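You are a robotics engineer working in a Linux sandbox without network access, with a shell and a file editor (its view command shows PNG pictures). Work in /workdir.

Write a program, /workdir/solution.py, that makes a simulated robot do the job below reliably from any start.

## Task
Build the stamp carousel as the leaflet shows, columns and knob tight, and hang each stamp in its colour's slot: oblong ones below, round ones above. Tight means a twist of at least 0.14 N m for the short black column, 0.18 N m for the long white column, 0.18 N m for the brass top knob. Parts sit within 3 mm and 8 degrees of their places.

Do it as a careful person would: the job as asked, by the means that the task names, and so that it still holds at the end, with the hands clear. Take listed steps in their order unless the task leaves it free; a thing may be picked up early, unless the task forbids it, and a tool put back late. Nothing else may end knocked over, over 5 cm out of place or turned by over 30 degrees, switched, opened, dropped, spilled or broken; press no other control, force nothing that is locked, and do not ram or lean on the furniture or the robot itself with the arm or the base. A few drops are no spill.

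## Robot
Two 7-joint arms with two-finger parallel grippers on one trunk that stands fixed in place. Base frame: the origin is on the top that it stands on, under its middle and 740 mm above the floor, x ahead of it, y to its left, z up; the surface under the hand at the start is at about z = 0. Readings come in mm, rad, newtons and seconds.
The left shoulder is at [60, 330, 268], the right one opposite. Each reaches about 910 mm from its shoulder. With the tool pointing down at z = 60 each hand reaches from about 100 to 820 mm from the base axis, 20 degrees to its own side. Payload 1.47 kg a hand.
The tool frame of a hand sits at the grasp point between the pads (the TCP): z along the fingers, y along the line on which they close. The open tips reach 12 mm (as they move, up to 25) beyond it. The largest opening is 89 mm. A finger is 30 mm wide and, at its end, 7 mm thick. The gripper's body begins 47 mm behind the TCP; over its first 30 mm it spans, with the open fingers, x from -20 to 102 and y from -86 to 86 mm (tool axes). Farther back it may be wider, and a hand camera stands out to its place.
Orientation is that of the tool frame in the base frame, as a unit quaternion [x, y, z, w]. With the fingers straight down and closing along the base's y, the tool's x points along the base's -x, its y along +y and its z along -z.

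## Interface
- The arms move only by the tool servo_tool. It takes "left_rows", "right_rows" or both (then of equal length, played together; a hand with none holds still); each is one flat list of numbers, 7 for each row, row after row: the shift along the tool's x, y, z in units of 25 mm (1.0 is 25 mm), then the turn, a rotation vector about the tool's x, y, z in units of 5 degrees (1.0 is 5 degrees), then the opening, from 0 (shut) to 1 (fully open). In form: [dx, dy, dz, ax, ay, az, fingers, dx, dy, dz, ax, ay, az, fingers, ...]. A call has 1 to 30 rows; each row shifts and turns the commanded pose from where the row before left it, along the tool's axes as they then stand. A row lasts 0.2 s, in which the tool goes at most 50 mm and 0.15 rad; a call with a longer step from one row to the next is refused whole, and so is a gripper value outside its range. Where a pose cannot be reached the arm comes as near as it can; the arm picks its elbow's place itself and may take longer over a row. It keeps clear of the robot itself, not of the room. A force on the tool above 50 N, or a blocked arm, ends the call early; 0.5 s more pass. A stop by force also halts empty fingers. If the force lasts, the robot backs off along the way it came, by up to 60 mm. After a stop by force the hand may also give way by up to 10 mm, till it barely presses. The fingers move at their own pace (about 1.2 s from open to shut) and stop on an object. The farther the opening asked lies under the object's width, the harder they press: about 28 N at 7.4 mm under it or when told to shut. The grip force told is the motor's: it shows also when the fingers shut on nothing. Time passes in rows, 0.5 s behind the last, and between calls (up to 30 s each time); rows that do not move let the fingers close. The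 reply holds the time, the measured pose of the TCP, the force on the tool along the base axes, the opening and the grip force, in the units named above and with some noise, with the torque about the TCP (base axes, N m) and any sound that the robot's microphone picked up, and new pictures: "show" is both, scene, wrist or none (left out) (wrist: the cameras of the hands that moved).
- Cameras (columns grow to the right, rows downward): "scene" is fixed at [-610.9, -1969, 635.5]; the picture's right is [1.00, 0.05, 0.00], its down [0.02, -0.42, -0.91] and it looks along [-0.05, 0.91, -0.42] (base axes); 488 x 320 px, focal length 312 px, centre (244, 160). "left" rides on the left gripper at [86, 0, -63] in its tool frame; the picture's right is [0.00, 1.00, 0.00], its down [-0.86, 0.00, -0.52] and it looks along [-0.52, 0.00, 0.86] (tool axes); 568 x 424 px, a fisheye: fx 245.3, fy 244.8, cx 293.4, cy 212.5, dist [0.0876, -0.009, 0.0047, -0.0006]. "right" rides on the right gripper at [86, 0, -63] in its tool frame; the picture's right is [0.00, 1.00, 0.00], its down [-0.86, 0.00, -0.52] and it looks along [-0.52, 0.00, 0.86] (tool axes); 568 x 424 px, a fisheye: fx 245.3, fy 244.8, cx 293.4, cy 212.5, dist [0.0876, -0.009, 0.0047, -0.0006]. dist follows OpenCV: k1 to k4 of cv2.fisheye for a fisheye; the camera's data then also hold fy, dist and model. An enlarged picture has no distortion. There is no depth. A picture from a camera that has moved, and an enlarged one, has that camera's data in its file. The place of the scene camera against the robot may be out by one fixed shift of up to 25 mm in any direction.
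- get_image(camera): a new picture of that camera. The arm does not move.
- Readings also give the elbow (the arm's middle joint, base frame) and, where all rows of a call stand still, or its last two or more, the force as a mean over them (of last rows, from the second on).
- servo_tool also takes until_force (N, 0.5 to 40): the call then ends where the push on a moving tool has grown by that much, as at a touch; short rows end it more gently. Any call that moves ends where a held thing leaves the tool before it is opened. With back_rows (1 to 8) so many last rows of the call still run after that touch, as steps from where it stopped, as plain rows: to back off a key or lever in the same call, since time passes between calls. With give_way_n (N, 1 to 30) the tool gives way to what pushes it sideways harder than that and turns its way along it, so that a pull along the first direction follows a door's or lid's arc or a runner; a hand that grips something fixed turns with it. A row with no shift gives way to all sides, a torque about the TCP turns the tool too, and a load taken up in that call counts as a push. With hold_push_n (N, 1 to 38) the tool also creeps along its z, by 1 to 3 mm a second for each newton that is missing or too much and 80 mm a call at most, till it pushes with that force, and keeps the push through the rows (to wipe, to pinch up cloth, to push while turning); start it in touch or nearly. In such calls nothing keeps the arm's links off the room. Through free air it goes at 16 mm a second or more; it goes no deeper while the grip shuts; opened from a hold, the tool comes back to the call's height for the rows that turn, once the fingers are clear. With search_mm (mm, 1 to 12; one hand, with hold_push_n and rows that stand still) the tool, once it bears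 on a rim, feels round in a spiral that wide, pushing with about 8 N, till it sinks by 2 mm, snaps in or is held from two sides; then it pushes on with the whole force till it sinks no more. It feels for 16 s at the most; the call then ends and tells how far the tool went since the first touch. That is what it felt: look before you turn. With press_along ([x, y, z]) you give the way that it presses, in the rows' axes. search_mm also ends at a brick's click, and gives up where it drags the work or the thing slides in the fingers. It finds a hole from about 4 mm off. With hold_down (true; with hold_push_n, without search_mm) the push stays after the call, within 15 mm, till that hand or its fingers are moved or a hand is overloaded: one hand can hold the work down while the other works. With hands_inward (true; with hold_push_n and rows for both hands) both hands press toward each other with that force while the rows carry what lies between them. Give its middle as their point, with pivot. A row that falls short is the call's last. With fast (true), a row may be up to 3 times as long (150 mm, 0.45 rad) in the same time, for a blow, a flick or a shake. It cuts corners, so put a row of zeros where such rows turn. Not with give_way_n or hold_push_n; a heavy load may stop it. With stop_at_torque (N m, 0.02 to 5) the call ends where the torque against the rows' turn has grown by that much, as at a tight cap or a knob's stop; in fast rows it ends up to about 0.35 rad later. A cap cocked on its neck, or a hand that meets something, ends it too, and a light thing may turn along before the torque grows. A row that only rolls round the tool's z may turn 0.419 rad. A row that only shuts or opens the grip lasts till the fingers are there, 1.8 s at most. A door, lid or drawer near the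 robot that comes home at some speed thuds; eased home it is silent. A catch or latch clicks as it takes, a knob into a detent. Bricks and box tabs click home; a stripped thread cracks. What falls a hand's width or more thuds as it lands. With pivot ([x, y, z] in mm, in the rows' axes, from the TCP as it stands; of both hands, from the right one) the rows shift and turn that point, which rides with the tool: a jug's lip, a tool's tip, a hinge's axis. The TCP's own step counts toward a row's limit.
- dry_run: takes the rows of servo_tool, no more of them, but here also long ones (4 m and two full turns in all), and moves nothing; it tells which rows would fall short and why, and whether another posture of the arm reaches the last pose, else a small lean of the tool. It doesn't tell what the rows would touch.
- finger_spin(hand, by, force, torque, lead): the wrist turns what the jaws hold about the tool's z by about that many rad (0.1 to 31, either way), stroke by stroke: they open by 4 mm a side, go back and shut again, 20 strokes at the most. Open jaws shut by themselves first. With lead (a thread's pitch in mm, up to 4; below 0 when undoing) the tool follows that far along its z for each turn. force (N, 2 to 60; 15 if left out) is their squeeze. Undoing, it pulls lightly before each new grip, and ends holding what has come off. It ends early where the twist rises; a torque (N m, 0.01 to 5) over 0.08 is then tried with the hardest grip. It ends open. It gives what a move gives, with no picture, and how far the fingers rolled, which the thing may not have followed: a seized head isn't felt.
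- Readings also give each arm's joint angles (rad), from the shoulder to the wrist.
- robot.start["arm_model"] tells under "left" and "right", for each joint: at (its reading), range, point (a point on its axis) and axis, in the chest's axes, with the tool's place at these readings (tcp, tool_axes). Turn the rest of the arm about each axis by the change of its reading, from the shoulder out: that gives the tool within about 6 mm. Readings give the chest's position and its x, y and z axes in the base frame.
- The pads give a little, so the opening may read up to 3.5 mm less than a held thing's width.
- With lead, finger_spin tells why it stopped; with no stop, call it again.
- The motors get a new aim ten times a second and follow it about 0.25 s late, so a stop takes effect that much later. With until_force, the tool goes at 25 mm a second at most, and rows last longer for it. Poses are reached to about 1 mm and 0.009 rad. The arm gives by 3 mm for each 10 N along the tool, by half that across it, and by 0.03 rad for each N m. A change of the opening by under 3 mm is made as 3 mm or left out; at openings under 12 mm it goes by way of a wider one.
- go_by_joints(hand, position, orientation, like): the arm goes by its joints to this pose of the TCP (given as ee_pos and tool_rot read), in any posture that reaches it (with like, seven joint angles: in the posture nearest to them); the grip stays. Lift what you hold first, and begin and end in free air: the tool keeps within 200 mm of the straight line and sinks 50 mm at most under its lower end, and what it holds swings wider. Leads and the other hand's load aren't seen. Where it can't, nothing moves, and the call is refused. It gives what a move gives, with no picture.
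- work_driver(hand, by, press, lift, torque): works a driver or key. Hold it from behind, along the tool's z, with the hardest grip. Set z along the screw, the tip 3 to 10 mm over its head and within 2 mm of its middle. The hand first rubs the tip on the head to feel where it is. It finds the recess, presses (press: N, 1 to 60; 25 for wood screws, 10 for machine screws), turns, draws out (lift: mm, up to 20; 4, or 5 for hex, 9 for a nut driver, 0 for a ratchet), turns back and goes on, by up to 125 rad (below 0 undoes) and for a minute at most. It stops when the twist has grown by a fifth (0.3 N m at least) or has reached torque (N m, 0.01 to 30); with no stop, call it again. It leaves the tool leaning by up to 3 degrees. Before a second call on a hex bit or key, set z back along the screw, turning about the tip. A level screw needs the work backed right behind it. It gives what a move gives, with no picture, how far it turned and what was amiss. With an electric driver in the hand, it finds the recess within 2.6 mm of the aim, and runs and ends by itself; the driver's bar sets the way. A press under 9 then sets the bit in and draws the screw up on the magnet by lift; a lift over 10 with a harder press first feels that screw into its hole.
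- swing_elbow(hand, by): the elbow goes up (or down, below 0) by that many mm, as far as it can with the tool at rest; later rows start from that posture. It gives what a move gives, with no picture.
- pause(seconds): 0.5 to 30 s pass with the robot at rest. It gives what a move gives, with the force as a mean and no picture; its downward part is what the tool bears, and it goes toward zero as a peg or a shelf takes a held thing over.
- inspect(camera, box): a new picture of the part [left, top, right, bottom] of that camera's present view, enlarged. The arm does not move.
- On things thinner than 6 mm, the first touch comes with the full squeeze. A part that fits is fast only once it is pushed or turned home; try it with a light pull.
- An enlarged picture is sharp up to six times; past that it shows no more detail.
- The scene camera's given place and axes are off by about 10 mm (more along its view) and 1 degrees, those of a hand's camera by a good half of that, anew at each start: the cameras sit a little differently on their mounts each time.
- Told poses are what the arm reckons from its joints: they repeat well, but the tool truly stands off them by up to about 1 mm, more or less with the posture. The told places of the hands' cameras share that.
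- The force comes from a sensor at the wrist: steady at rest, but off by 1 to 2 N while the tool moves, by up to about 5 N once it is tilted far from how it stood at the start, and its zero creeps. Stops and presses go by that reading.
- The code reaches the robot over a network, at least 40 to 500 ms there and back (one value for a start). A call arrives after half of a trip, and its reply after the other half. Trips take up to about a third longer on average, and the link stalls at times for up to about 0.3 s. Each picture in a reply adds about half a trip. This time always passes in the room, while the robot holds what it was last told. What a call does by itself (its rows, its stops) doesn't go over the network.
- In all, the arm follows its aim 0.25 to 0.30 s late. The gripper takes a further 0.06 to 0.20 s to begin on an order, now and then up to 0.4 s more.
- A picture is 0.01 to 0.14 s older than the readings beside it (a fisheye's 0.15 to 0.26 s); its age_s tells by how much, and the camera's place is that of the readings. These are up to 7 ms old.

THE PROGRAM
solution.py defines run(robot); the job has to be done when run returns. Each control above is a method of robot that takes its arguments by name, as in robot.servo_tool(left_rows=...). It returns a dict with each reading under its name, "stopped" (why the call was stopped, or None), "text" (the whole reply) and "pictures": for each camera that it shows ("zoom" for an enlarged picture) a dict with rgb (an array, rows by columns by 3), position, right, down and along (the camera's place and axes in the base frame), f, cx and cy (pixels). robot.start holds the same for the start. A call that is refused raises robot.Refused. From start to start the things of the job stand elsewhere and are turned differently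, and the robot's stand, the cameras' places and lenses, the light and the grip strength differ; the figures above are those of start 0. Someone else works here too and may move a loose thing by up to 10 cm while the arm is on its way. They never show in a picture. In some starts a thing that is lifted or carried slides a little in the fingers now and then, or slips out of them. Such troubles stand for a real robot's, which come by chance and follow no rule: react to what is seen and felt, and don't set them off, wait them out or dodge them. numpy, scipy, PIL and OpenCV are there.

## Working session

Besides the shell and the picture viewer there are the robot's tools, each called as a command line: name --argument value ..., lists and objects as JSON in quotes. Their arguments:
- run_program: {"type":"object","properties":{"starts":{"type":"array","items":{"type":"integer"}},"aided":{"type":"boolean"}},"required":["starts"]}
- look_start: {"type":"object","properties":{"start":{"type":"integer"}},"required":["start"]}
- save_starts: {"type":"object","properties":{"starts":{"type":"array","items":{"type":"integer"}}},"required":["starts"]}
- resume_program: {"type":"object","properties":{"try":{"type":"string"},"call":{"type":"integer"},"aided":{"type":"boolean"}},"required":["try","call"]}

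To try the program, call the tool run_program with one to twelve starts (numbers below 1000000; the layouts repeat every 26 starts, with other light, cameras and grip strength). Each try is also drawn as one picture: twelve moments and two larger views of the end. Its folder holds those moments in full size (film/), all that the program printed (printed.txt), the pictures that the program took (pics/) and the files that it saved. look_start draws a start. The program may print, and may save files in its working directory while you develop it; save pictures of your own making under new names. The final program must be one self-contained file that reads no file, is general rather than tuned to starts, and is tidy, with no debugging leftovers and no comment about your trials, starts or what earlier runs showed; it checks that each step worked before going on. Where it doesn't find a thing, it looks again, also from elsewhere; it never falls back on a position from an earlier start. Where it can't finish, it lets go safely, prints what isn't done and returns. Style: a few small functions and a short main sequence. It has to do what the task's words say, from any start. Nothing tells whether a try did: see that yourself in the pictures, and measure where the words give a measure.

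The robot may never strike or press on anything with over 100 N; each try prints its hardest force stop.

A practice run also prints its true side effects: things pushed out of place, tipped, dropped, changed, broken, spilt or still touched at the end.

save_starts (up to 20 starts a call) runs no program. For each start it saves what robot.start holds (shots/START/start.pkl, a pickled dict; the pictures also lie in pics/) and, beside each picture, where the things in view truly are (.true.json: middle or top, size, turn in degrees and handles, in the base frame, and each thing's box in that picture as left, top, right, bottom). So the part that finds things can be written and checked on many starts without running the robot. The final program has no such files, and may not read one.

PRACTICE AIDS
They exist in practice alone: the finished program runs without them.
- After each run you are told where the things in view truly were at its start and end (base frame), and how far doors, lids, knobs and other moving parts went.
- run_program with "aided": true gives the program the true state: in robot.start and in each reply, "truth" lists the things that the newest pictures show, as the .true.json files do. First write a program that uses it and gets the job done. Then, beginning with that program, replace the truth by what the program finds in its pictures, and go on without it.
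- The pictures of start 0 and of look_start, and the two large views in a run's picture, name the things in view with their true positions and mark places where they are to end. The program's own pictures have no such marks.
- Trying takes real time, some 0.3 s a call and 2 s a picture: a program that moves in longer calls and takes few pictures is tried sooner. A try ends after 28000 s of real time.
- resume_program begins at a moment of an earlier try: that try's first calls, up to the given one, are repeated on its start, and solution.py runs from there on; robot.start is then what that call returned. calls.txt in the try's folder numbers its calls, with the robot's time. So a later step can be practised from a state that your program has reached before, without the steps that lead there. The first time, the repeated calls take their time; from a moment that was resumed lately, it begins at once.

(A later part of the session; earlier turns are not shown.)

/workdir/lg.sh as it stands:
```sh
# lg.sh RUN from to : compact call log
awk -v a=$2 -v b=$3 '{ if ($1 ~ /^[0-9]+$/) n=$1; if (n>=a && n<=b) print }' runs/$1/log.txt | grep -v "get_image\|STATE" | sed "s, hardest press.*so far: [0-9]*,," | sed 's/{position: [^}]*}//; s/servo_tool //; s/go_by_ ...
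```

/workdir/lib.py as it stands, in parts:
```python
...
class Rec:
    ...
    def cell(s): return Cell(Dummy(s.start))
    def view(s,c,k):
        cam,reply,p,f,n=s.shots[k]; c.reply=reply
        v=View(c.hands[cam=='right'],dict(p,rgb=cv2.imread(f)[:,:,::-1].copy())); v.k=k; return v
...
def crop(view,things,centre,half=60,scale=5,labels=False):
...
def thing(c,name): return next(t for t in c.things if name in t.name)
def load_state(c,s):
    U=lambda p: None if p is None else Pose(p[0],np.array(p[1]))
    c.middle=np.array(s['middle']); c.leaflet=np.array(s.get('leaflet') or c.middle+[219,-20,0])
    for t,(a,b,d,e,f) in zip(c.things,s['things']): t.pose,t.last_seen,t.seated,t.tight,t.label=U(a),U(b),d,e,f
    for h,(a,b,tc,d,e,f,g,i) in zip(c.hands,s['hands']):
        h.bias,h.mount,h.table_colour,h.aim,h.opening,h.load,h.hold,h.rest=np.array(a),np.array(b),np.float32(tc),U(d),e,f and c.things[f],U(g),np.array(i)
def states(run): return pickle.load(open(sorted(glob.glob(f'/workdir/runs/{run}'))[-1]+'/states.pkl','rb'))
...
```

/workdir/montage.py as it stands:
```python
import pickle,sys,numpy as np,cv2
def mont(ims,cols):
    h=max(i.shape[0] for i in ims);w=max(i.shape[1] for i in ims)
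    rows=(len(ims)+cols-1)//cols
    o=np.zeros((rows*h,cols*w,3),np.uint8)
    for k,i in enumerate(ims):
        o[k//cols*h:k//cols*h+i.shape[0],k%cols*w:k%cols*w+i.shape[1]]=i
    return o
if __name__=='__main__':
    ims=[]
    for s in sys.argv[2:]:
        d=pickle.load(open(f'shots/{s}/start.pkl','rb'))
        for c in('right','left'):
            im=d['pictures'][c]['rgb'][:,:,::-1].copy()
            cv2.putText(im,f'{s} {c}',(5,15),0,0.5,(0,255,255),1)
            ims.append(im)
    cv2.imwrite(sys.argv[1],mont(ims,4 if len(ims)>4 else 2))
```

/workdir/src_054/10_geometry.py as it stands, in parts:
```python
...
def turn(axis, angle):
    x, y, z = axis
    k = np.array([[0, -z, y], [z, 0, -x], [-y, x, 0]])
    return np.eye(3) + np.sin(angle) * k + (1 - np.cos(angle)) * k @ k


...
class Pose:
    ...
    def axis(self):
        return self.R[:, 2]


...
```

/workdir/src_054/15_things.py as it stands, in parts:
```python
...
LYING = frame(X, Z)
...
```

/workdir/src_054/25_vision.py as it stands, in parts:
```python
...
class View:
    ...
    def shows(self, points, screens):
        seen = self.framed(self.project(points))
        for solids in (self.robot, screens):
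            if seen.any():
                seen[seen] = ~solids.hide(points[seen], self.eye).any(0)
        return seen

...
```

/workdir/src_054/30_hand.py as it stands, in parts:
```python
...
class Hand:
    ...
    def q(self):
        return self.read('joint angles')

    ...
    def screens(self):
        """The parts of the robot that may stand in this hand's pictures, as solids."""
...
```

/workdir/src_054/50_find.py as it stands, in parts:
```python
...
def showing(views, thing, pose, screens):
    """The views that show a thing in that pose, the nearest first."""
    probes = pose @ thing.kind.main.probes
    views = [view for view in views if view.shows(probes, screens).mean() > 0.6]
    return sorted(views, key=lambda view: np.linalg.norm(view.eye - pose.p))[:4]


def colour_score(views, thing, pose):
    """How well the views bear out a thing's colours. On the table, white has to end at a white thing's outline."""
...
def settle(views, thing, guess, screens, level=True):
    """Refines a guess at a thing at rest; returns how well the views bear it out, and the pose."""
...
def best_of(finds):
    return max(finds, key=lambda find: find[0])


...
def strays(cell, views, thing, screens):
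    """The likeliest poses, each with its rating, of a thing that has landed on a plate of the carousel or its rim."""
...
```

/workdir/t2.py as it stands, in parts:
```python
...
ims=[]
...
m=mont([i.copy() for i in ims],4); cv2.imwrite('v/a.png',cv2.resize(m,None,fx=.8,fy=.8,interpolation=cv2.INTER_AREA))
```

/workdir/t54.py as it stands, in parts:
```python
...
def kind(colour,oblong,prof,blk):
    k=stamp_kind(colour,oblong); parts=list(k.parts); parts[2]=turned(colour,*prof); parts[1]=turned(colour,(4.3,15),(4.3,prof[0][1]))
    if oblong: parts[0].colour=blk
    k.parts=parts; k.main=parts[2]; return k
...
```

```bash
cd /workdir && W=170 sh lg.sh 054_start273 262 392 | grep -v "# fit settle" | cut -c1-150 | grep -v " go " | head -120
```

```text
# fit check_target red oblong stamp q0.89 d[-0.  0.  0.] w[ 0.   0.  -0.4] at[ 164.2 -449.5    0. ]
263 637.7 R {n:1,o:0} p[171.0,-448.7,73.7] F[0.7,1.2,-0.4] w22.1
264 639.9 R {n:4,d:[38.5,0.0,-75.8],o:0} p[171.5,-448.5,157.5] F[0.8,1.1,-0.9] w22.1
# == seat red oblong stamp right
# fit check_hold red oblong stamp q0.83 d[ 0.  -0.3  0. ] w[-0.7 -0.   1.4] at[ 315.  -199.7   91. ]
# fit check_carousel large disc q0.70 d[0.1 1.2 0. ] w[ 0.   0.  -0.1] at[314.4 -88.8  86. ]
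269 648.3 R {n:1,d:[0.0,0.4,0.0],o:0,w:[1.0,0.0,-1.0]} p[315.7,-206.1,164.5] F[1.5,1.1,0.0] w22.1
270 651.0 R {uf:3,n:2,d:[-14.0,0.0,27.6],o:0} p[315.8,-205.9,133.9] F[1.3,1.2,-0.1] w22.1
271 652.8 R {uf:4,n:13,d:[26.5,-6.8,13.5],o:0} p[316.0,-188.8,134.2] F[1.7,0.9,-0.3] w0.0 stopped in row 8 (right hand):the held thing left the tool; 
# !! Trying again:the red oblong stamp slipped out of the fingers.
# == back_off 
272 654.0 R {n:1,o:14} p[316.1,-188.6,134.1] F[1.3,0.9,-0.1] w13.9
273 655.0 R {n:2,d:[0.0,-0.0,-40.0],o:14} p[311.5,-207.0,169.5] F[1.7,1.7,-0.4] w13.9
# == locate red oblong stamp
# fit find_on_carousel red oblong stamp q0.16 d[-0.4  1.2  0.2] w[0. 0. 1.] at[ 316.6 -181.4   46.2]
# search red oblong stamp [ 311.6 -220.6   10. ] ax[-0.2 -1.   0. ] yaw 171 lab 6.7 0.65* 0.32 0.32 0.31 0.31 0.31 0.30 0.30 0.30 0.30 0.14 0.14 0.10 
# == take red oblong stamp right at [ 311.6 -220.6   10. ] open 59 hold axis [1.0, 0.0, 0.0] d 90
286 678.1 R {n:1,o:59} p[316.9,-182.9,190.3] F[0.0,0.5,-0.3] w59.2
# fit check_target red oblong stamp q0.82 d[ 0.3 -0.9  0. ] w[ 0.   0.  -0.5] at[ 312.3 -221.6   10. ]
290 681.3 R {n:1,d:[0.8,-0.7,0.0],o:59} p[311.2,-238.5,109.4] F[0.0,0.3,-0.1] w59.2
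291 685.2 R {uf:3,n:3,d:[0.0,-0.0,83.5],o:59} p[311.2,-238.2,25.9] F[0.0,0.5,-0.2] w59.2
# fit check_target red oblong stamp q0.86 d[0.2 0.4 0. ] w[0.  0.  0.4] at[ 312.1 -221.1   10. ]
294 688.4 R {n:1,o:0} p[311.3,-238.2,26.2] F[0.0,0.6,0.0] w42.0
295 689.9 R {n:4,d:[-0.0,0.0,-85.0],o:0} p[310.9,-238.0,110.8] F[-0.2,0.5,-0.4] w42.0
# == set_down red oblong stamp right
# fit check_hold red oblong stamp q0.85 d[0.  0.6 0. ] w[-0. -0. -0.] at[374.7 159.8  95.8]
300 699.9 R {uf:3,n:3,d:[-0.1,-0.3,63.0],o:0} p[384.2,173.2,49.0] F[-0.1,0.4,-0.2] w29.2 stopped in row 3 (right hand):the held thing left the tool; t
# !! Trying again:something is in the way of the red oblong stamp.
# == back_off 
301 700.9 R {n:2,d:[0.0,-0.0,-40.0],o:0} p[384.4,172.7,88.4] F[-0.5,-0.3,-0.7] w0.0
# !! Trying again:the red oblong stamp slipped out of the fingers.
# == locate red oblong stamp
# search red oblong stamp [374.  163.8  10. ] ax[0.3 0.9 0. ] yaw -20 lab 6.1 0.63* 0.46 0.46 0.44 0.43 0.43 0.41 0.41 0.37 0.37 0.34 0.15 0.15 0.07 0
# == take red oblong stamp left at [374.  163.8  10. ] open 59 hold axis [-1.0, 0.0, 0.0] d 90
316 723.8 L {n:1,o:59} p[374.8,159.7,202.1] F[0.1,-0.1,0.0] w58.8
# fit check_target red oblong stamp q0.65 d[ 0.4 -0.9  0. ] w[ 0.   0.  -0.3] at[374.  163.1  10. ]
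321 731.8 L {n:1,d:[0.7,-0.4,-0.0],o:59} p[377.4,173.0,108.8] F[0.1,0.0,0.0] w58.8
322 735.7 L {uf:3,n:3,d:[0.0,-0.0,83.5],o:59} p[377.5,172.5,25.2] F[0.1,-0.2,0.0] w58.8
# fit check_target red oblong stamp q0.61 d[-0.5 -0.7  0. ] w[-0.   0.   0.3] at[373.8 162.3  10. ]
325 738.8 L {n:1,o:0} p[377.4,172.5,25.4] F[0.2,-0.2,0.2] w42.0
326 740.2 L {n:4,d:[0.0,-0.0,-85.0],o:0} p[377.4,172.9,110.6] F[0.2,-0.1,-0.2] w42.0
# == hand_over red oblong stamp left
# fit check_hold red oblong stamp q0.53 d[ 0.  -0.2  0. ] w[-0. -0.  0.] at[409.7  96.7 151.4]
330 747.4 R {n:1,o:42} p[229.3,-446.5,378.9] F[-0.4,0.3,-0.5] w42.4
332 753.9 R {uf:4,n:3,d:[0.0,0.0,75.0],o:42} p[410.6,46.1,199.9] F[2.5,2.3,0.0] w42.4
333 755.3 R {n:1,o:0} p[410.7,46.7,201.0] F[2.2,4.7,2.6] w22.1
334 756.5 L {n:1,o:64} p[410.1,100.5,170.0] F[-0.1,0.2,0.2] w64.0
335 757.5 L {n:2,d:[-0.0,-0.0,-60.0],o:64} p[409.8,142.1,212.4] F[-0.1,0.1,0.3] w64.0
# == set_down red oblong stamp right
# fit check_hold red oblong stamp q0.77 d[0.  0.4 0. ] w[-0.   0.   1.1] at[192.6  86.6  85. ]
340 770.5 R {uf:3,n:3,d:[-0.0,0.0,63.0],o:0} p[193.7,86.8,91.4] F[-0.3,0.4,-0.2] w21.6
341 774.0 R {uf:3,n:15,d:[-0.0,0.0,28.0],o:0} p[194.2,87.3,68.8] F[0.0,0.2,0.5] w21.6 TOUCH15
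342 775.2 R {n:1,o:36} p[194.2,87.3,68.7] F[-0.1,0.2,0.0] w35.5
343 776.4 R {n:3,d:[-0.0,0.0,-85.0],o:36} p[193.5,86.7,153.9] F[0.3,0.6,-0.4] w35.5
# == take red oblong stamp left at [191.9  87.8   0. ] open 40 hold axis [-0.0, -0.0, -1.0] d -0
346 782.7 L {n:1,o:40} p[263.0,350.7,379.3] F[0.0,-0.1,-0.2] w40.0
# fit check_target red oblong stamp q0.87 d[ 2.1 -1.6  0. ] w[0. 0. 7.] at[194.   86.2   0. ]
350 786.9 L {n:2,d:[2.4,1.0,0.0],o:40,w:[0.0,-0.0,-7.0]} p[193.7,85.7,110.3] F[0.3,0.0,-0.2] w40.0
351 789.1 L {uf:3,n:2,d:[0.0,0.0,41.0],o:40} p[193.7,86.5,69.5] F[0.1,0.0,0.0] w40.0
# fit check_target red oblong stamp q0.88 d[ 0.6 -0.   0. ] w[ 0.  -0.  -0.1] at[194.6  86.2   0. ]
354 791.7 L {n:1,o:0} p[193.7,86.4,69.7] F[0.1,-0.2,0.2] w22.1
355 793.1 L {n:4,d:[0.0,-0.0,-85.0],o:0} p[193.5,86.6,154.7] F[0.2,-0.4,-0.4] w22.1
# == seat red oblong stamp left
# fit check_hold red oblong stamp q0.79 d[0.  0.7 0. ] w[0.  0.  0.3] at[ 314.3 -199.1   91. ]
# fit check_carousel large disc q0.63 d[ 0.3 -0.8  0. ] w[ 0.   0.  -0.1] at[314.6 -90.8  86. ]
359 798.0 L {n:1,d:[-0.0,-0.7,0.0],o:0} p[315.9,-198.7,160.7] F[0.0,0.2,-0.5] w22.1
360 799.8 L {uf:3,n:2,d:[-0.0,-0.0,31.0],o:0} p[315.8,-198.0,129.2] F[0.1,-0.1,-0.1] w22.1
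361 803.0 L {uf:4,n:13,d:[-30.5,-0.1,0.0],o:0} p[315.6,-168.3,129.7] F[0.1,0.1,-0.4] w22.1
362 804.8 L {uf:2.5,n:8,d:[-9.0,-0.0,-0.0],o:0} p[315.4,-164.7,130.1] F[0.2,-0.8,-0.2] w22.1 TOUCH6
363 805.8 L {uf:6,n:1,d:[0.7,0.0,10.0],o:0} p[315.4,-164.8,119.4] F[0.1,0.2,-0.4] w22.1
364 807.5 L {uf:2.5,n:4,d:[-0.0,0.0,6.0],o:0} p[315.8,-165.0,115.5] F[0.1,0.0,0.6] w22.1 TOUCH4
365 808.7 L {n:1,o:31} p[315.8,-165.0,115.4] F[0.2,-0.1,0.1] w30.8
# == check_seat red oblong stamp
368 810.9 L {n:2,d:[-0.0,-0.0,-51.0],o:31} p[315.1,-164.9,165.8] F[-0.1,0.0,-0.4] w30.8
# fit find_on_carousel red oblong stamp q0.87 d[-1.2 -0.3 -0.5] w[0.  0.  0.1] at[ 314.9 -164.6   45.5]
# == take orange oblong stamp left at [450.5   2.7   0. ] open 40 hold axis [0.0, 0.0, -1.0] d 0
369 813.0 L {n:1,o:40} p[315.2,-165.2,166.9] F[-0.1,0.2,-0.3] w39.6
# fit check_target orange oblong stamp q0.85 d[2.  0.2 0. ] w[0.  0.  0.7] at[452.5   2.9   0. ]
374 818.9 L {n:1,d:[1.6,1.1,0.0],o:40,w:[0.0,0.0,-1.0]} p[452.7,3.4,110.2] F[0.1,0.1,0.0] w39.6
375 821.1 L {uf:3,n:2,d:[0.0,0.0,41.0],o:40} p[452.2,3.4,68.7] F[-0.1,0.0,0.1] w39.6
# fit check_target orange oblong stamp q0.75 d[0.3 0.4 0. ] w[ 0.   0.  -0.3] at[452.7   3.3   0. ]
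378 823.8 L {n:1,o:0} p[452.4,3.2,69.2] F[0.1,-0.2,0.4] w22.1
379 825.1 L {n:4,d:[0.0,0.0,-85.0],o:0} p[452.3,3.4,153.7] F[-0.1,0.1,-0.7] w22.1
# == seat orange oblong stamp left
# fit check_hold orange oblong stamp q0.65 d[0.  0.2 0. ] w[0.  0.  0.4] at[ 392.  -166.4   91.1]
# fit check_carousel large disc q0.59 d[0.2 0.2 0. ] w[ 0.   0.  -0.2] at[314.5 -89.9  86. ]
384 830.5 L {n:1,d:[-0.0,-0.2,0.0],o:0} p[391.8,-166.1,160.3] F[-0.1,0.4,-0.3] w22.1
385 832.3 L {uf:3,n:2,d:[0.0,-0.0,31.0],o:0} p[391.6,-166.1,129.1] F[-0.2,0.3,-0.4] w17.2
386 832.7 L {uf:4,n:13,d:[-30.5,-0.3,0.0],o:0} p[391.6,-166.2,129.3] F[-0.1,0.2,-0.3] w0.0 stopped in row 1 (left hand):the held thing left the tool; 
# !! Trying again:the orange oblong stamp slipped out of the fingers.
# == back_off 
387 833.9 L {n:1,o:14} p[391.7,-166.2,129.3] F[-0.2,0.3,-0.2] w13.9
388 834.9 L {n:2,d:[0.0,-0.0,-40.0],o:14} p[391.6,-166.2,169.4] F[0.0,0.0,-0.6] w13.9
# == locate orange oblong stamp
```

```bash
cd /workdir && cat t80.py | head -30; grep -n "search orange\|find_on_carousel orange" runs/054_start273/log.txt | cut -c1-220 | head -20; W=110 sh lg.sh 054_start273 388 486 | grep " go \|# ==\|!!" | cut -c1-60 | head -70 | paste - - 
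```

```text
# t80.py RUN from to x y z [x y z]: views of points
from lib import *
import sys
r=Rec(sys.argv[1]); a,b=map(int,sys.argv[2:4]); S=states(sys.argv[1]); c=r.cell(); load_state(c,S[max(k for k in S if isinstance(k,int) and k<=a)])
vs=[r.view(c,k) for k in range(len(r.shots)) if a<r.shots[k][4]<=b]; ims=[]; H=int(os.environ.get('H',90))
for m in np.array(sys.argv[4:],float).reshape(-1,3):
    for v in (sorted(vs,key=lambda v:np.linalg.norm(v.eye-m)-1000*v.shows(m[None],c.screens())[0])*4)[:4]:
        im=crop(v,[],m,H,180//H).copy(); cv2.drawMarker(im,(180,180),(255,0,255),0,8); ims.append(im)
cv2.imwrite('v/a.png',np.vstack([np.hstack(ims[k:k+4]) for k in range(0,len(ims),4)]))
46:# search orange oblong stamp [450.5   2.7   0. ] ax[0. 0. 1.] yaw 41 lab 5.3 0.82*
488:# fit find_on_carousel orange oblong stamp q0.21 d[-0.6 -0.2 -0. ] w[0. 0. 1.] at[ 391.3 -166.3   46. ]
515:# search orange oblong stamp LOST 0.30 0.29 0.29 0.29 0.28 0.27 0.27 0.27 0.26 0.24 0.22 0.22 0.22 0.21 0.21 0.20 0.19 0.19 0.19 0.18 0.18 0.18 0.12 0.11 0.11 0.09 0.07 0.07 0.07 0.07 0.07 0.06 0.05 0.05 0.05 0.05 0.
524:# fit find_on_carousel orange oblong stamp q0.16 d[-0.6 -0.4  0.2] w[0.  0.  2.1] at[ 391.1 -166.4   46.2]
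550:# search orange oblong stamp LOST 0.30 0.30 0.30 0.29 0.28 0.26 0.25 0.25 0.24 0.23 0.23 0.22 0.22 0.22 0.21 0.21 0.21 0.19 0.19 0.17 0.16 0.16 0.12 0.10 0.09 0.08 0.07 0.05 0.05 0.05 0.05 0.05 0.05 0.05 0.05 0.05 0.
561:# fit find_on_carousel orange oblong stamp q0.17 d[-0.3 -0.3  0.2] w[ 0.   0.  -1.6] at[ 391.4 -166.6   46.2]
592:# search orange oblong stamp LOST 0.35 0.29 0.27 0.27 0.26 0.26 0.26 0.26 0.25 0.25 0.25 0.25 0.23 0.23 0.23 0.22 0.22 0.22 0.22 0.21 0.20 0.18 0.16 0.16 0.15 0.15 0.13 0.13 0.09 0.08 0.06 0.06 0.06 0.06 0.05 0.05 0.
606:# fit find_on_carousel orange oblong stamp q0.19 d[-0.5 -0.3  0.2] w[ 0.   0.  -0.2] at[ 391.3 -166.3   46.2]
636:# search orange oblong stamp LOST 0.33 0.28 0.27 0.26 0.26 0.26 0.25 0.25 0.25 0.23 0.23 0.22 0.22 0.22 0.22 0.21 0.21 0.21 0.20 0.20 0.18 0.17 0.15 0.15 0.08 0.08 0.07 0.06 0.06 0.06 0.06 0.06 0.06 0.06 0.05 0.05 0.
645:# fit find_on_carousel orange oblong stamp q0.17 d[-0.7  0.  -0.1] w[ 0.   0.  -0.7] at[ 391.3 -166.    45.9]
678:# search orange oblong stamp LOST 0.33 0.33 0.33 0.29 0.28 0.27 0.27 0.26 0.26 0.26 0.25 0.25 0.25 0.23 0.23 0.23 0.23 0.22 0.22 0.21 0.21 0.20 0.20 0.19 0.15 0.12 0.12 0.11 0.10 0.08 0.07 0.06 0.06 0.06 0.06 0.06 0.
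686:# fit find_on_carousel orange oblong stamp q0.18 d[-0.7  0.  -0.2] w[ 0.   0.  -0.5] at[ 391.4 -166.    45.8]
720:# search orange oblong stamp LOST 0.33 0.33 0.29 0.28 0.27 0.26 0.26 0.26 0.25 0.25 0.25 0.25 0.24 0.23 0.23 0.23 0.23 0.22 0.22 0.21 0.21 0.21 0.20 0.19 0.17 0.15 0.12 0.12 0.11 0.10 0.08 0.07 0.06 0.06 0.06 0.06 0.
733:# fit find_on_carousel orange oblong stamp q0.16 d[-0.9  0.1 -0.2] w[ 0.   0.  -0.6] at[ 391.2 -165.8   45.8]
765:# search orange oblong stamp LOST 0.33 0.29 0.28 0.27 0.26 0.26 0.25 0.25 0.25 0.23 0.23 0.23 0.23 0.22 0.21 0.21 0.21 0.20 0.20 0.19 0.19 0.19 0.17 0.17 0.16 0.15 0.11 0.10 0.08 0.08 0.06 0.06 0.06 0.06 0.06 0.06 0.
766:# fit find_on_carousel orange oblong stamp q0.16 d[-0.9  0.1 -0.2] w[ 0.   0.  -0.6] at[ 391.2 -165.8   45.8]
780:# fit find_on_carousel orange oblong stamp q0.20 d[-0.9 -0.2 -0.4] w[ 0.   0.  -3.2] at[ 391.  -166.    45.6]
806:# search orange oblong stamp LOST 0.33 0.31 0.30 0.30 0.30 0.27 0.26 0.25 0.25 0.25 0.24 0.24 0.23 0.22 0.22 0.21 0.21 0.17 0.16 0.13 0.13 0.13 0.12 0.10 0.07 0.07 0.06 0.06 0.06 0.06 0.06 0.06 0.05 0.05 0.05 0.04 0.
817:# fit find_on_carousel orange oblong stamp q0.20 d[-0.8 -0.2 -0.5] w[ 0.   0.  -4.5] at[ 391.1 -166.1   45.5]
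850:# search orange oblong stamp LOST 0.31 0.29 0.28 0.26 0.26 0.26 0.25 0.25 0.25 0.24 0.24 0.22 0.22 0.21 0.21 0.20 0.20 0.20 0.19 0.19 0.17 0.16 0.16 0.16 0.15 0.15 0.14 0.11 0.11 0.11 0.07 0.07 0.07 0.06 0.06 0.06 0.
# == locate orange oblong stamp	389 837.8 go L  p[310.8,335.6,172.7] F[0.1,-0.2,-0.5] w13.9 
390 839.1 go L  p[262.9,350.7,379.4] F[0.3,0.2,-0.3] w13.9 d	391 843.4 go R  p[393.0,-167.5,190.0] F[-0.1,0.5,0.2] w35.5 
394 847.2 go R  p[392.8,-167.9,191.1] F[0.0,0.7,-0.1] w35.5 	397 851.0 go R  p[393.3,-167.7,190.8] F[0.0,0.5,0.1] w35.5 d
400 854.8 go R  p[393.3,-167.6,190.6] F[-0.2,0.5,0.1] w35.5 	403 868.2 go R  p[270.1,-178.5,168.9] F[-0.1,0.7,0.1] w35.5 
406 872.0 go R  p[270.4,-178.5,168.5] F[-0.2,0.6,0.3] w35.5 	409 875.8 go R  p[270.1,-178.4,169.1] F[0.2,0.5,-0.1] w35.5 
412 879.6 go R  p[270.3,-178.7,168.8] F[-0.2,0.7,0.3] w35.5 	415 894.0 go R  p[486.0,-91.4,169.9] F[0.0,0.3,-0.1] w35.5 d
418 897.2 go R  p[369.2,69.5,169.8] F[0.1,0.5,-0.2] w35.5 dq	421 900.3 go R  p[178.9,7.1,169.2] F[-0.1,0.4,-0.2] w35.5 dq
424 904.5 go R  p[178.0,-191.0,169.9] F[0.0,0.3,0.0] w35.5 d	427 910.9 go R  p[368.4,-252.5,170.2] F[-0.1,0.3,0.0] w35.5 
430 929.9 go R  p[314.3,-521.9,234.9] F[0.0,0.4,-0.3] w35.5 	431 932.4 go R  p[70.4,-631.1,300.1] F[-0.1,0.2,-0.2] w35.5 
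434 936.2 go R  p[360.1,-532.5,299.6] F[0.1,0.4,0.1] w35.5 d	437 939.2 go R  p[412.6,-256.0,300.2] F[-0.2,0.3,0.1] w35.5 
440 945.5 go R  p[333.7,-96.1,299.6] F[0.0,0.5,-0.3] w35.5 d	443 949.1 go R  p[421.7,-327.3,300.0] F[0.1,0.5,0.0] w35.5 d
446 952.2 go R  p[237.5,-572.7,300.0] F[0.1,0.3,-0.2] w35.5 	449 976.1 go R  p[481.9,-110.7,174.7] F[0.1,0.4,0.0] w35.5 d
452 979.9 go R  p[428.8,-138.2,154.4] F[0.1,0.7,0.1] w35.5 d	455 983.7 go R  p[429.0,-138.3,154.0] F[0.2,0.5,0.4] w35.5 d
458 987.5 go R  p[429.4,-139.1,154.1] F[0.2,0.5,0.0] w35.5 d	461 1011.9 go R  p[229.1,-446.7,379.0] F[0.2,0.6,0.0] w35.5 
462 1014.7 go L  p[412.8,254.7,300.1] F[0.2,-0.3,-0.2] w13.9	465 1020.3 go L  p[333.3,95.1,300.1] F[0.5,-0.2,-0.6] w13.9 
468 1023.9 go L  p[419.9,325.3,299.9] F[0.5,-0.2,-0.2] w13.9	471 1049.5 go L  p[262.6,349.5,379.3] F[0.4,-0.1,-0.8] w13.9
472 1053.0 go R  p[408.0,-45.3,192.6] F[-0.1,0.6,0.0] w35.5 	475 1055.9 go R  p[347.2,-99.9,353.8] F[0.0,0.4,-0.4] w35.5 
476 1057.8 go R  p[285.2,-147.3,173.1] F[-0.1,0.9,0.0] w35.5	479 1060.7 go R  p[259.1,-169.3,356.5] F[-0.1,0.8,0.1] w35.5
480 1062.4 go R  p[408.7,-45.6,193.0] F[-0.3,0.6,-0.3] w35.5	483 1065.3 go R  p[346.9,-98.5,354.2] F[-0.2,0.5,-0.3] w35.5
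484 1067.0 go R  p[284.8,-147.8,172.1] F[-0.3,0.0,0.2] w35.5	# !! Trying again:the orange oblong stamp is nowhere to be s
# == back_off 	
```

```bash
cd /workdir && cat > t92.py <<'E'
# t92.py RUN from to x y z: up to 12 nearest views of a point
from lib import *
import sys
r=Rec(sys.argv[1]); a,b=map(int,sys.argv[2:4]); S=states(sys.argv[1]); c=r.cell(); load_state(c,S[max(k for k in S if isinstance(k,int) and k<=a)])
vs=[r.view(c,k) for k in range(len(r.shots)) if a<r.shots[k][4]<=b]; ims=[]; H=int(os.environ.get('H',90)); m=np.array(sys.argv[4:7],float)
for v in (sorted(vs,key=lambda v:np.linalg.norm(v.eye-m)-1000*v.shows(m[None],c.screens())[0])*12)[:int(os.environ.get('K',12))]:
    im=crop(v,[],m,H,180//H).copy(); cv2.drawMarker(im,(180,180),(255,0,255),0,8); cv2.putText(im,str(r.shots[v.k][4]),(5,20),0,.6,(0,255,0),2); ims.append(im)
cv2.imwrite('v/a.png',np.vstack([np.hstack(ims[k:k+4]) for k in range(0,len(ims),4)]))
E
python3 t92.py 054_start273 388 460 359 -147 19
```

```text
(no output)
```

View /workdir/v/a.png

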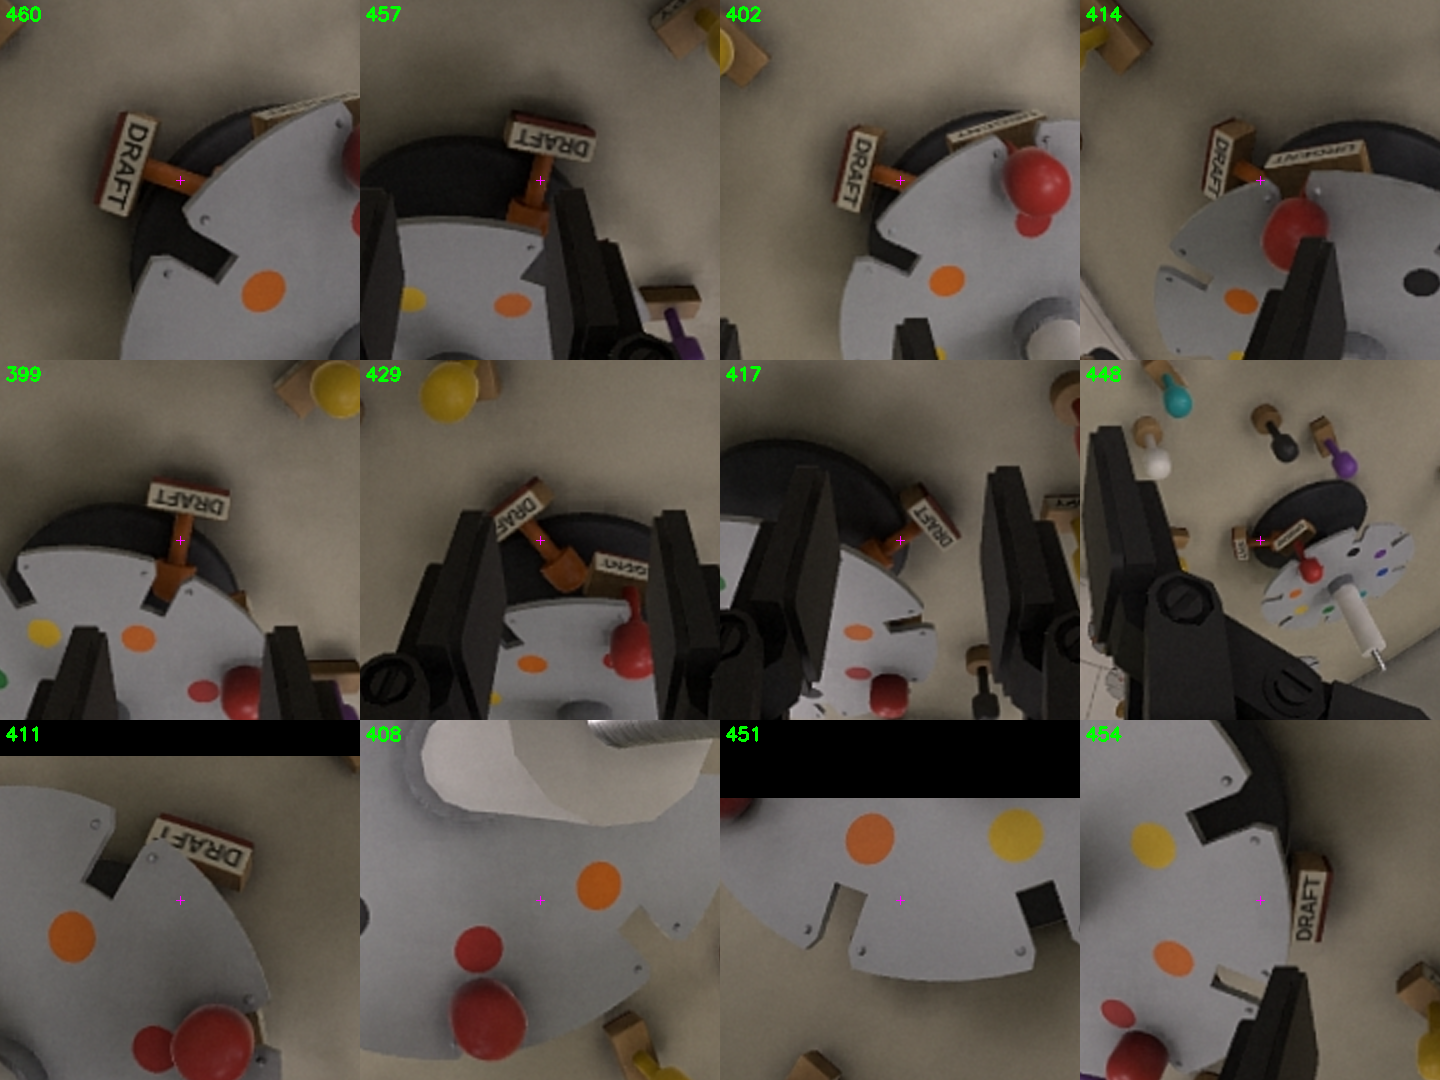

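```bash
cd /workdir && cat > t93.py <<'E'
from lib import *
import sys
run='054_start273'; r=Rec(run); S=states(run); c=r.cell(); load_state(c,S[388])
t=thing(c,'orange oblong'); sc=c.screens()
for b in (402,429,460):
    vs=[r.view(c,k) for k in range(len(r.shots)) if 388<r.shots[k][4]<=b]
    best=[]
    for yaw in np.radians([120,135,150]):
      for tilt in (0,.2):
        R=turn(Z,yaw)@turn(Y,-tilt)@LYING; g=Pose(np.array([359,-147,17])-R@[0,0,32],R)
        sv=showing(vs,t,g,sc); rt,p=settle(vs,t,g,sc,False); best.append((rt,p,len(sv)))
    print(b,len(vs),[(round(x[0],2),x[2]) for x in best]); rt,p,_=best_of(best); print('  best',p.p,p.axis.round(2),p.R[:,0].round(2),'colour',round(colour_score(showing(vs,t,p,sc),t,p),2),[round(v.shows(p@t.kind.main.probes,sc).mean(),1) for v in vs])
    f=strays(c,vs,t,sc); print('  strays',[(round(a,2),(q@[0,0,32]).round().tolist()) for a,q in sorted(f,key=lambda x:-x[0])[:5]], 'near',[(round(a,2),(q@[0,0,32]).round().tolist(),q.axis.round(1).tolist()) for a,q in f if np.linalg.norm(q@[0,0,32]-[359,-147,19])<25])
ims=[crop(v,[(t,p)],p@[0,0,32],60,3,True) for v in vs if v.shows(p@t.kind.main.probes,sc).mean()>.2][:6]
while len(ims)%2: ims.append(ims[0]*0)
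cv2.imwrite('v/a.png',np.vstack([np.hstack(ims[k:k+2]) for k in range(0,len(ims),2)]))
E
python3 t93.py
```

```text
402 4 [(0, 0), (0, 0), (0, 0), (0, 0), (0, 0), (0, 0)]
  best [ 375.  -174.7   17. ] [-0.5  0.9  0. ] [0. 0. 1.] colour 0.0 [np.float64(0.0), np.float64(0.0), np.float64(0.5), np.float64(0.0)]
  strays [(np.float64(0.27), [340.0, -142.0, 22.0]), (np.float64(0.2), [359.0, -145.0, 30.0]), (np.float64(0.19), [356.0, -146.0, 28.0]), (np.float64(0.18), [338.0, -141.0, 28.0]), (np.float64(0.12), [370.0, -160.0, 43.0])] near [(0, [355.0, -140.0, 22.0], [-0.7, 0.7, 0.0]), (0, [355.0, -140.0, 22.0], [-0.7, 0.7, 0.0]), (np.float64(0.09), [371.0, -155.0, 22.0], [0.9, -0.5, 0.0]), (np.float64(0.11), [370.0, -154.0, 18.0], [0.9, -0.5, 0.0]), (np.float64(0.27), [340.0, -142.0, 22.0], [1.0, 0.2, 0.0]), (0, [339.0, -140.0, 22.0], [1.0, 0.3, 0.0]), (np.float64(0.18), [338.0, -141.0, 28.0], [0.9, 0.3, -0.2]), (0, [339.0, -140.0, 28.0], [0.8, 0.5, -0.2]), (np.float64(0.19), [356.0, -146.0, 28.0], [1.0, -0.1, -0.2]), (np.float64(0.2), [359.0, -145.0, 30.0], [0.9, -0.1, -0.5]), (0, [369.0, -135.0, 28.0], [-0.3, 0.9, -0.2]), (0, [369.0, -135.0, 28.0], [-0.3, 0.9, -0.2])]
429 13 [(np.float64(0.15), 2), (np.float64(0.17), 2), (np.float64(0.31), 2), (np.float64(0.32), 2), (np.float64(0.32), 2), (np.float64(0.35), 2)]
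  best [ 383.5 -160.1    7.2] [-0.8  0.5  0.4] [ 0.3 -0.2  0.9] colour 0.67 [np.float64(0.0), np.float64(0.0), np.float64(0.2), np.float64(0.0), np.float64(0.0), np.float64(0.0), np.float64(0.0), np.float64(0.0), np.float64(0.5), np.float64(0.0), np.float64(0.0), np.float64(0.0), np.float64(1.0)]
  strays [(np.float64(0.29), [344.0, -134.0, 19.0]), (np.float64(0.26), [345.0, -141.0, 25.0]), (np.float64(0.25), [344.0, -134.0, 22.0]), (np.float64(0.23), [347.0, -143.0, 28.0]), (np.float64(0.18), [359.0, -152.0, 29.0])] near [(np.float64(0.13), [352.0, -146.0, 22.0], [1.0, -0.0, 0.0]), (np.float64(0.13), [352.0, -146.0, 20.0], [1.0, -0.0, -0.0]), (np.float64(0.25), [344.0, -134.0, 22.0], [0.9, -0.4, 0.0]), (np.float64(0.29), [344.0, -134.0, 19.0], [0.9, -0.4, -0.1]), (np.float64(0.16), [362.0, -152.0, 22.0], [-0.8, 0.6, 0.0]), (np.float64(0.15), [363.0, -153.0, 22.0], [-0.8, 0.6, -0.0]), (np.float64(0.23), [347.0, -143.0, 28.0], [1.0, 0.1, -0.2]), (np.float64(0.26), [345.0, -141.0, 25.0], [1.0, 0.1, -0.3]), (np.float64(0.16), [358.0, -151.0, 28.0], [0.9, -0.4, -0.2]), (np.float64(0.18), [359.0, -152.0, 29.0], [0.8, -0.3, -0.5])]
460 23 [(np.float64(0.13), 4), (np.float64(0.15), 3), (np.float64(0.23), 4), (np.float64(0.29), 3), (np.float64(0.28), 4), (np.float64(0.29), 4)]
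  best [ 383.5 -160.5    7.5] [-0.8  0.5  0.3] [ 0.3 -0.2  0.9] colour 0.57 [np.float64(0.0), np.float64(0.0), np.float64(0.2), np.float64(0.0), np.float64(0.0), np.float64(0.0), np.float64(0.0), np.float64(0.0), np.float64(0.5), np.float64(0.0), np.float64(0.0), np.float64(0.0), np.float64(1.0), np.float64(0.0), np.float64(0.0), np.float64(0.0), np.float64(0.0), np.float64(0.0), np.float64(0.3), np.float64(0.0), np.float64(0.0), np.float64(0.7), np.float64(0.0)]
  strays [(np.float64(0.33), [331.0, -138.0, 27.0]), (np.float64(0.33), [348.0, -133.0, 23.0]), (np.float64(0.27), [333.0, -140.0, 28.0]), (np.float64(0.26), [348.0, -129.0, 22.0]), (np.float64(0.22), [346.0, -145.0, 30.0])] near [(np.float64(0.12), [357.0, -147.0, 22.0], [1.0, -0.0, 0.0]), (np.float64(0.12), [357.0, -147.0, 21.0], [1.0, -0.1, -0.1]), (np.float64(0.22), [345.0, -143.0, 22.0], [1.0, -0.0, 0.0]), (np.float64(0.22), [346.0, -145.0, 30.0], [1.0, -0.0, -0.2]), (np.float64(0.26), [348.0, -129.0, 22.0], [0.8, -0.6, 0.0]), (np.float64(0.33), [348.0, -133.0, 23.0], [0.8, -0.6, -0.1]), (np.float64(0.2), [354.0, -142.0, 28.0], [-0.8, 0.6, -0.2]), (0, [350.0, -140.0, 28.0], [-0.8, 0.5, -0.2]), (np.float64(0.11), [355.0, -149.0, 28.0], [0.9, 0.3, -0.2]), (np.float64(0.1), [356.0, -151.0, 31.0], [0.8, 0.4, -0.5])]
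```

View /workdir/v/a.png

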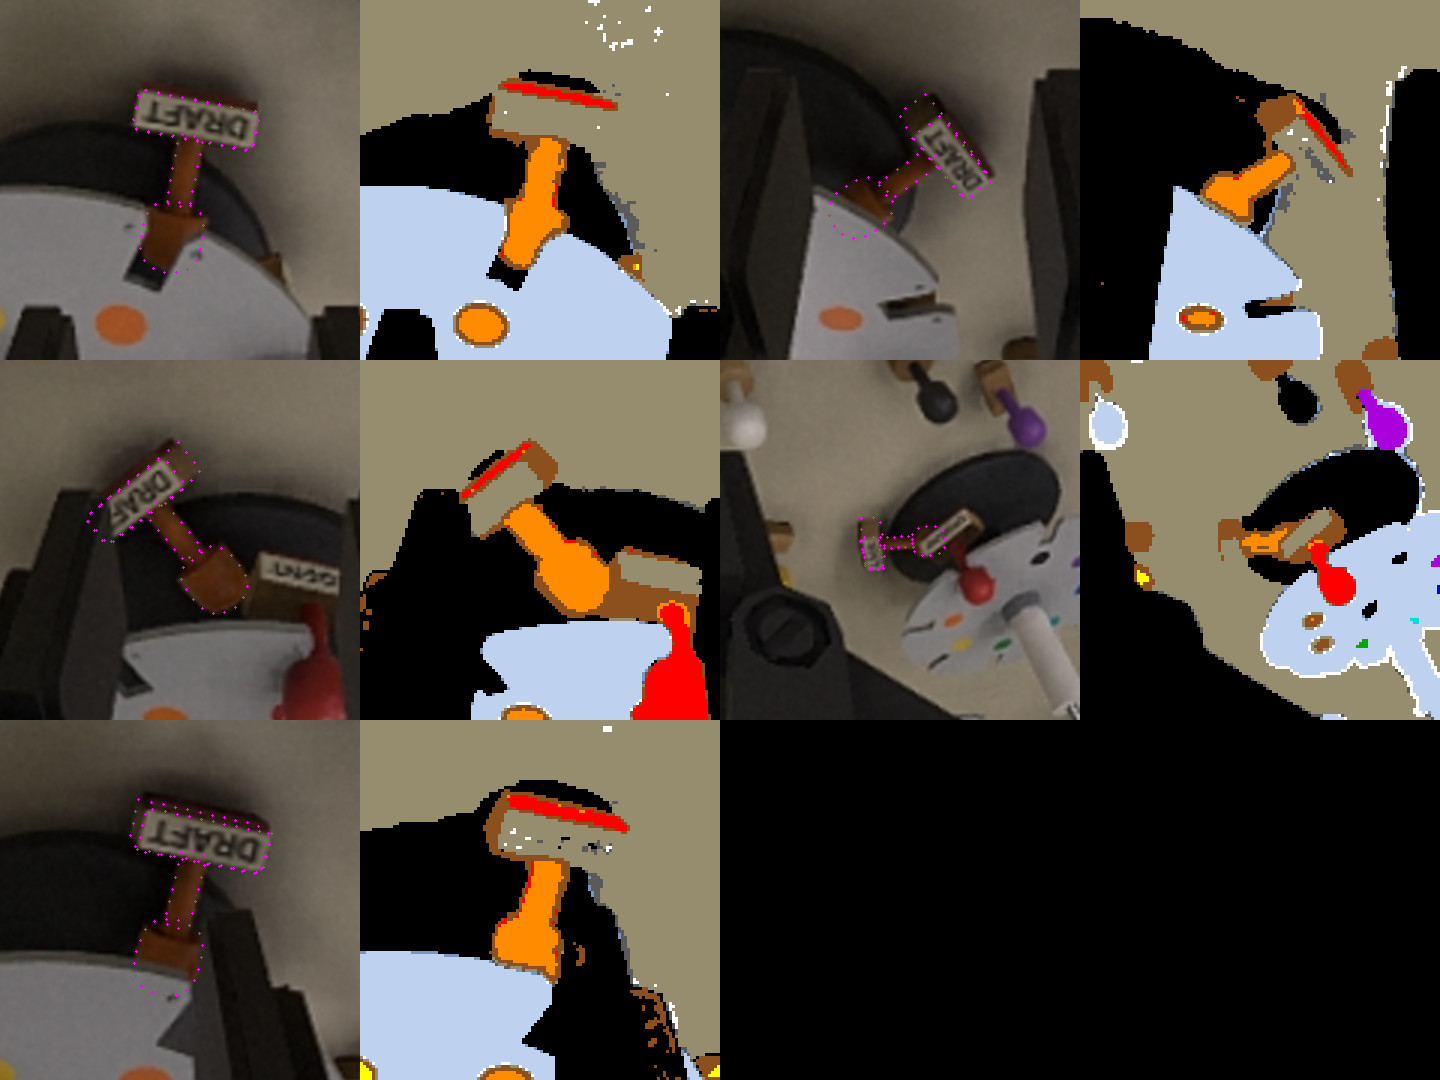

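```bash
cd /workdir && cat t76.py drop.py devlog.py; for d in runs/04[4-9]* runs/05*; do n=$(grep -c "# == locate" $d/log.txt 2>/dev/null); [ "$n" != 0 ] && echo -n "$(basename $d):$n "; done
```

```text
# t76.py RUN[:n] ... : strays() on the views of each locate
from lib import *
from t69 import truths
import sys,re
def locates(run):
    L=open(Rec(run).dir+'/log.txt').read().split('\n'); S=states(run); st=None
    for i,l in enumerate(L):
        if l.startswith('# STATE'): st=int(l.split()[2])
        if l.startswith('# == locate'):
            nxt=next((int(x.split()[2]) for x in L[i:] if x.startswith('# STATE')),10**6); yield st,nxt,l[12:]
ims=[]
for a in sys.argv[1:]:
  run,*want=a.split(':'); r=Rec(run); T=truths(r); S=states(run)
  for st,nxt,name in locates(run):
    if want and str(st) not in want: continue
    c=r.cell(); load_state(c,S[st]); t=thing(c,name); vs=[r.view(c,k) for k in range(len(r.shots)) if st<r.shots[k][4]<=nxt]
    tr=next((T[k][name] for k in sorted(T) if st<k<=nxt and name in T[k]),None)
    print(run,st,name,len(vs),'views','truth',tr and (tr['centre'],tr['tilt'],round(apart(np.array(tr['centre']),c.base.pose.p))))
    if not want: continue
    for sel in ([vs[:4],vs] if len(vs)>4 else [vs]):
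        t0=time.process_time(); F=sorted(strays(c,sel,t,c.screens()),key=lambda f:-f[0])
        print('   %.0fs'%(time.process_time()-t0),*['%.2f %s %.0f |'%(q,(p@(t.kind.height/2*Z)).round(),np.degrees(np.arccos(p.axis[2].clip(-1,1)))) for q,p in F[:4]])
    if F:
        p=F[0][1]; m=np.array(tr['centre'],float) if tr else p@(t.kind.height/2*Z)
        for v in (sorted(vs,key=lambda v:np.linalg.norm(v.eye-m)-1000*v.shows(m[None],c.screens())[0])*4)[:4]: ims.append(crop(v,[(t,p)],m,60,3))
if ims: cv2.imwrite('v/a.png',np.vstack([np.hstack(ims[k:k+4]) for k in range(0,len(ims),4)]))

# ======== experiment: let things go on the way to their seats
_seat=seat; _dropped={}; _rng=np.random.default_rng(int(_time.time()))
def seat(cell,hand,posture,above):
    t=hand.load
    if _dropped.get(t.name,0)>=int(OPT.get('times',1)) or not any(w in t.name for w in OPT['drop'].split(',')): return _seat(cell,hand,posture,above)
    _dropped[t.name]=_dropped.get(t.name,0)+1
    hand.other.park(); hand.travel(posture,above); way=way_in(t); tool=above-way[0]; u=_rng.random()
    if t.hangs: shift=way[0] if u<.4 else way[1]+(way[0]-way[1])*_rng.random() if u<.6 else way[1]*[1-.5*(u-.6)/.4,1-.5*(u-.6)/.4,1]
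    else: shift=way[0]*(1 if u<.6 else .6)+_rng.normal(0,1.5 if u>.3 else 15,3)*[1,1,0]
    hand.slide(tool+shift); ROBOT.note('DROP',t.name,shift)
    hand.grip(hand.width+6); hand.grip(0)
_search2=search
def _truth(name):
    for n,a,r in ROBOT.rec[::-1]:
        t=isinstance(r,dict) and r.get('truth'); t=t['things'] if isinstance(t,dict) else t or []
        for q in t:
            if q['name'].replace('slotted ','')==name: return q
_locate=locate
def locate(cell,thing):
    try: _locate(cell,thing)
    except Trouble:
        if not thing.hangs: raise
        thing.pose=Pose([2000,0,0]); thing.seated=True
    finally:
        q=_truth(thing.name)
        if q: _b.print('TRUTH',thing.name,'r=%.0f z=%.0f tilt %.0f'%(apart(np.array(q['centre'],float),cell.base.pose.p),q['centre'][2],q['tilt']),'found' if thing.pose and thing.pose.p[0]<1000 else 'NOT')
def check_all(cell): pass


# ======== development only
import time as _time, pickle as _pickle, sys as _sys, json as _json, traceback as _tb
np.set_printoptions(precision=1, suppress=True, linewidth=200)
class Logged:
    def __init__(s, robot, n0=0):
        s.r=robot; s.start=robot.start; s.Refused=robot.Refused; s.n=n0; s.f=open('log.txt','w'); s.t0=_time.time(); s.npic=0
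        s.rec=[('start',{},{a:b for a,b in robot.start.items() if a!='pictures'})]
    def note(s,*a):
        print('#',*a,file=s.f,flush=True)
    def __getattr__(s,name):
        def f(**k):
            hands=[h for h in('left','right') if h+'_rows' in k or k.get('hand')==h or k.get('camera')==h]
            arg={a:b for a,b in k.items() if a not in('left_rows','right_rows','hand','orientation','camera','like')}
            if 'position' in arg: arg['position']=[round(v,1) for v in arg['position']]
            for h in hands:
                if h+'_rows' in k:
                    r=np.array(k[h+'_rows']).reshape(-1,7); arg['n']=len(r); arg['d']=(r[:,:3].sum(0)*25).round(1).tolist(); arg['o']=round(float(r[-1,6])*88.8)
                    if np.abs(r[:,3:6].sum(0)).max()>.1: arg['w']=(r[:,3:6].sum(0)*5).round(0).tolist()
            try: r=getattr(s.r,name)(**k)
            except s.Refused as e:
                print('REFUSED',name,hands,arg,np.round(k.get('like',[]),2).tolist(),e,file=s.f,flush=True); s.rec.append((name,k,str(e))); raise
            s.n+=1
            s.rec.append((name,k,{a:b for a,b in r.items() if a!='pictures'}|{'pictures':{c:{a:b for a,b in p.items() if a!='rgb'} for c,p in (r.get('pictures') or {}).items()}}))
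            extra=[l.replace('the commanded pose now lies on the row\'s line, as far along as the tool got','').replace('the force on the tool changed by as much as was asked','TOUCH') for l in r['text'].split('\n') if not l.startswith(('left_','right_','t:','chest','head','taken')) and 'joints allow' not in l]
            line=f"{s.n} {r.get('t','')} {name} {''.join(h[0].upper() for h in hands)} {arg if arg else ''}"
            if r.get('pictures'): s.npic+=1; line+=f' pic{s.npic}'
            elif 'left_ee_pos' in r and name!='pause':
                for h in hands or ('left','right'):
                    line+=f" p{r[h+'_ee_pos']} F{r[h+'_contact_force']} T{r[h+'_ft_torque']} w{r[h+'_grip_width']}"
                    if name=='go_by_joints': line+=' dq%.2f'%np.abs(np.array(k['like'])-r[h+'_joint angles']).max()
                    if name in('go_by_joints','finger_spin'): line+=f" j{np.round(r[h+'_joint angles'],2).tolist()}"
            if name!='pause': print(line.replace("'",'').replace(', ',','),*extra,file=s.f,flush=True)
            return r
        return f
    def close(s):
        _pickle.dump(s.rec,open('rec.pkl','wb')); s.note('real time %.0f'%(_time.time()-s.t0))
044_start4: 046_start80:1 046_start83:4 046_start84:1 046_start85:1 046_start86:3 047_start87:1 047_start88:1 047_start89:2 047_start94:3 048_start87:14 049_start93:15 050_start95:2 050_start97:4 050_start98:8 050_start99:5 051_start208:3 051_start209:1 051_start212:1 051_start226:3 051_start227:1 051_start228:1 051_start229:1 051_start230:1 053_start212:1 054_start263:3 054_start266:5 054_start271:3 054_start273:6 054_start280:1 054_start281:2 054_start283:1 
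```

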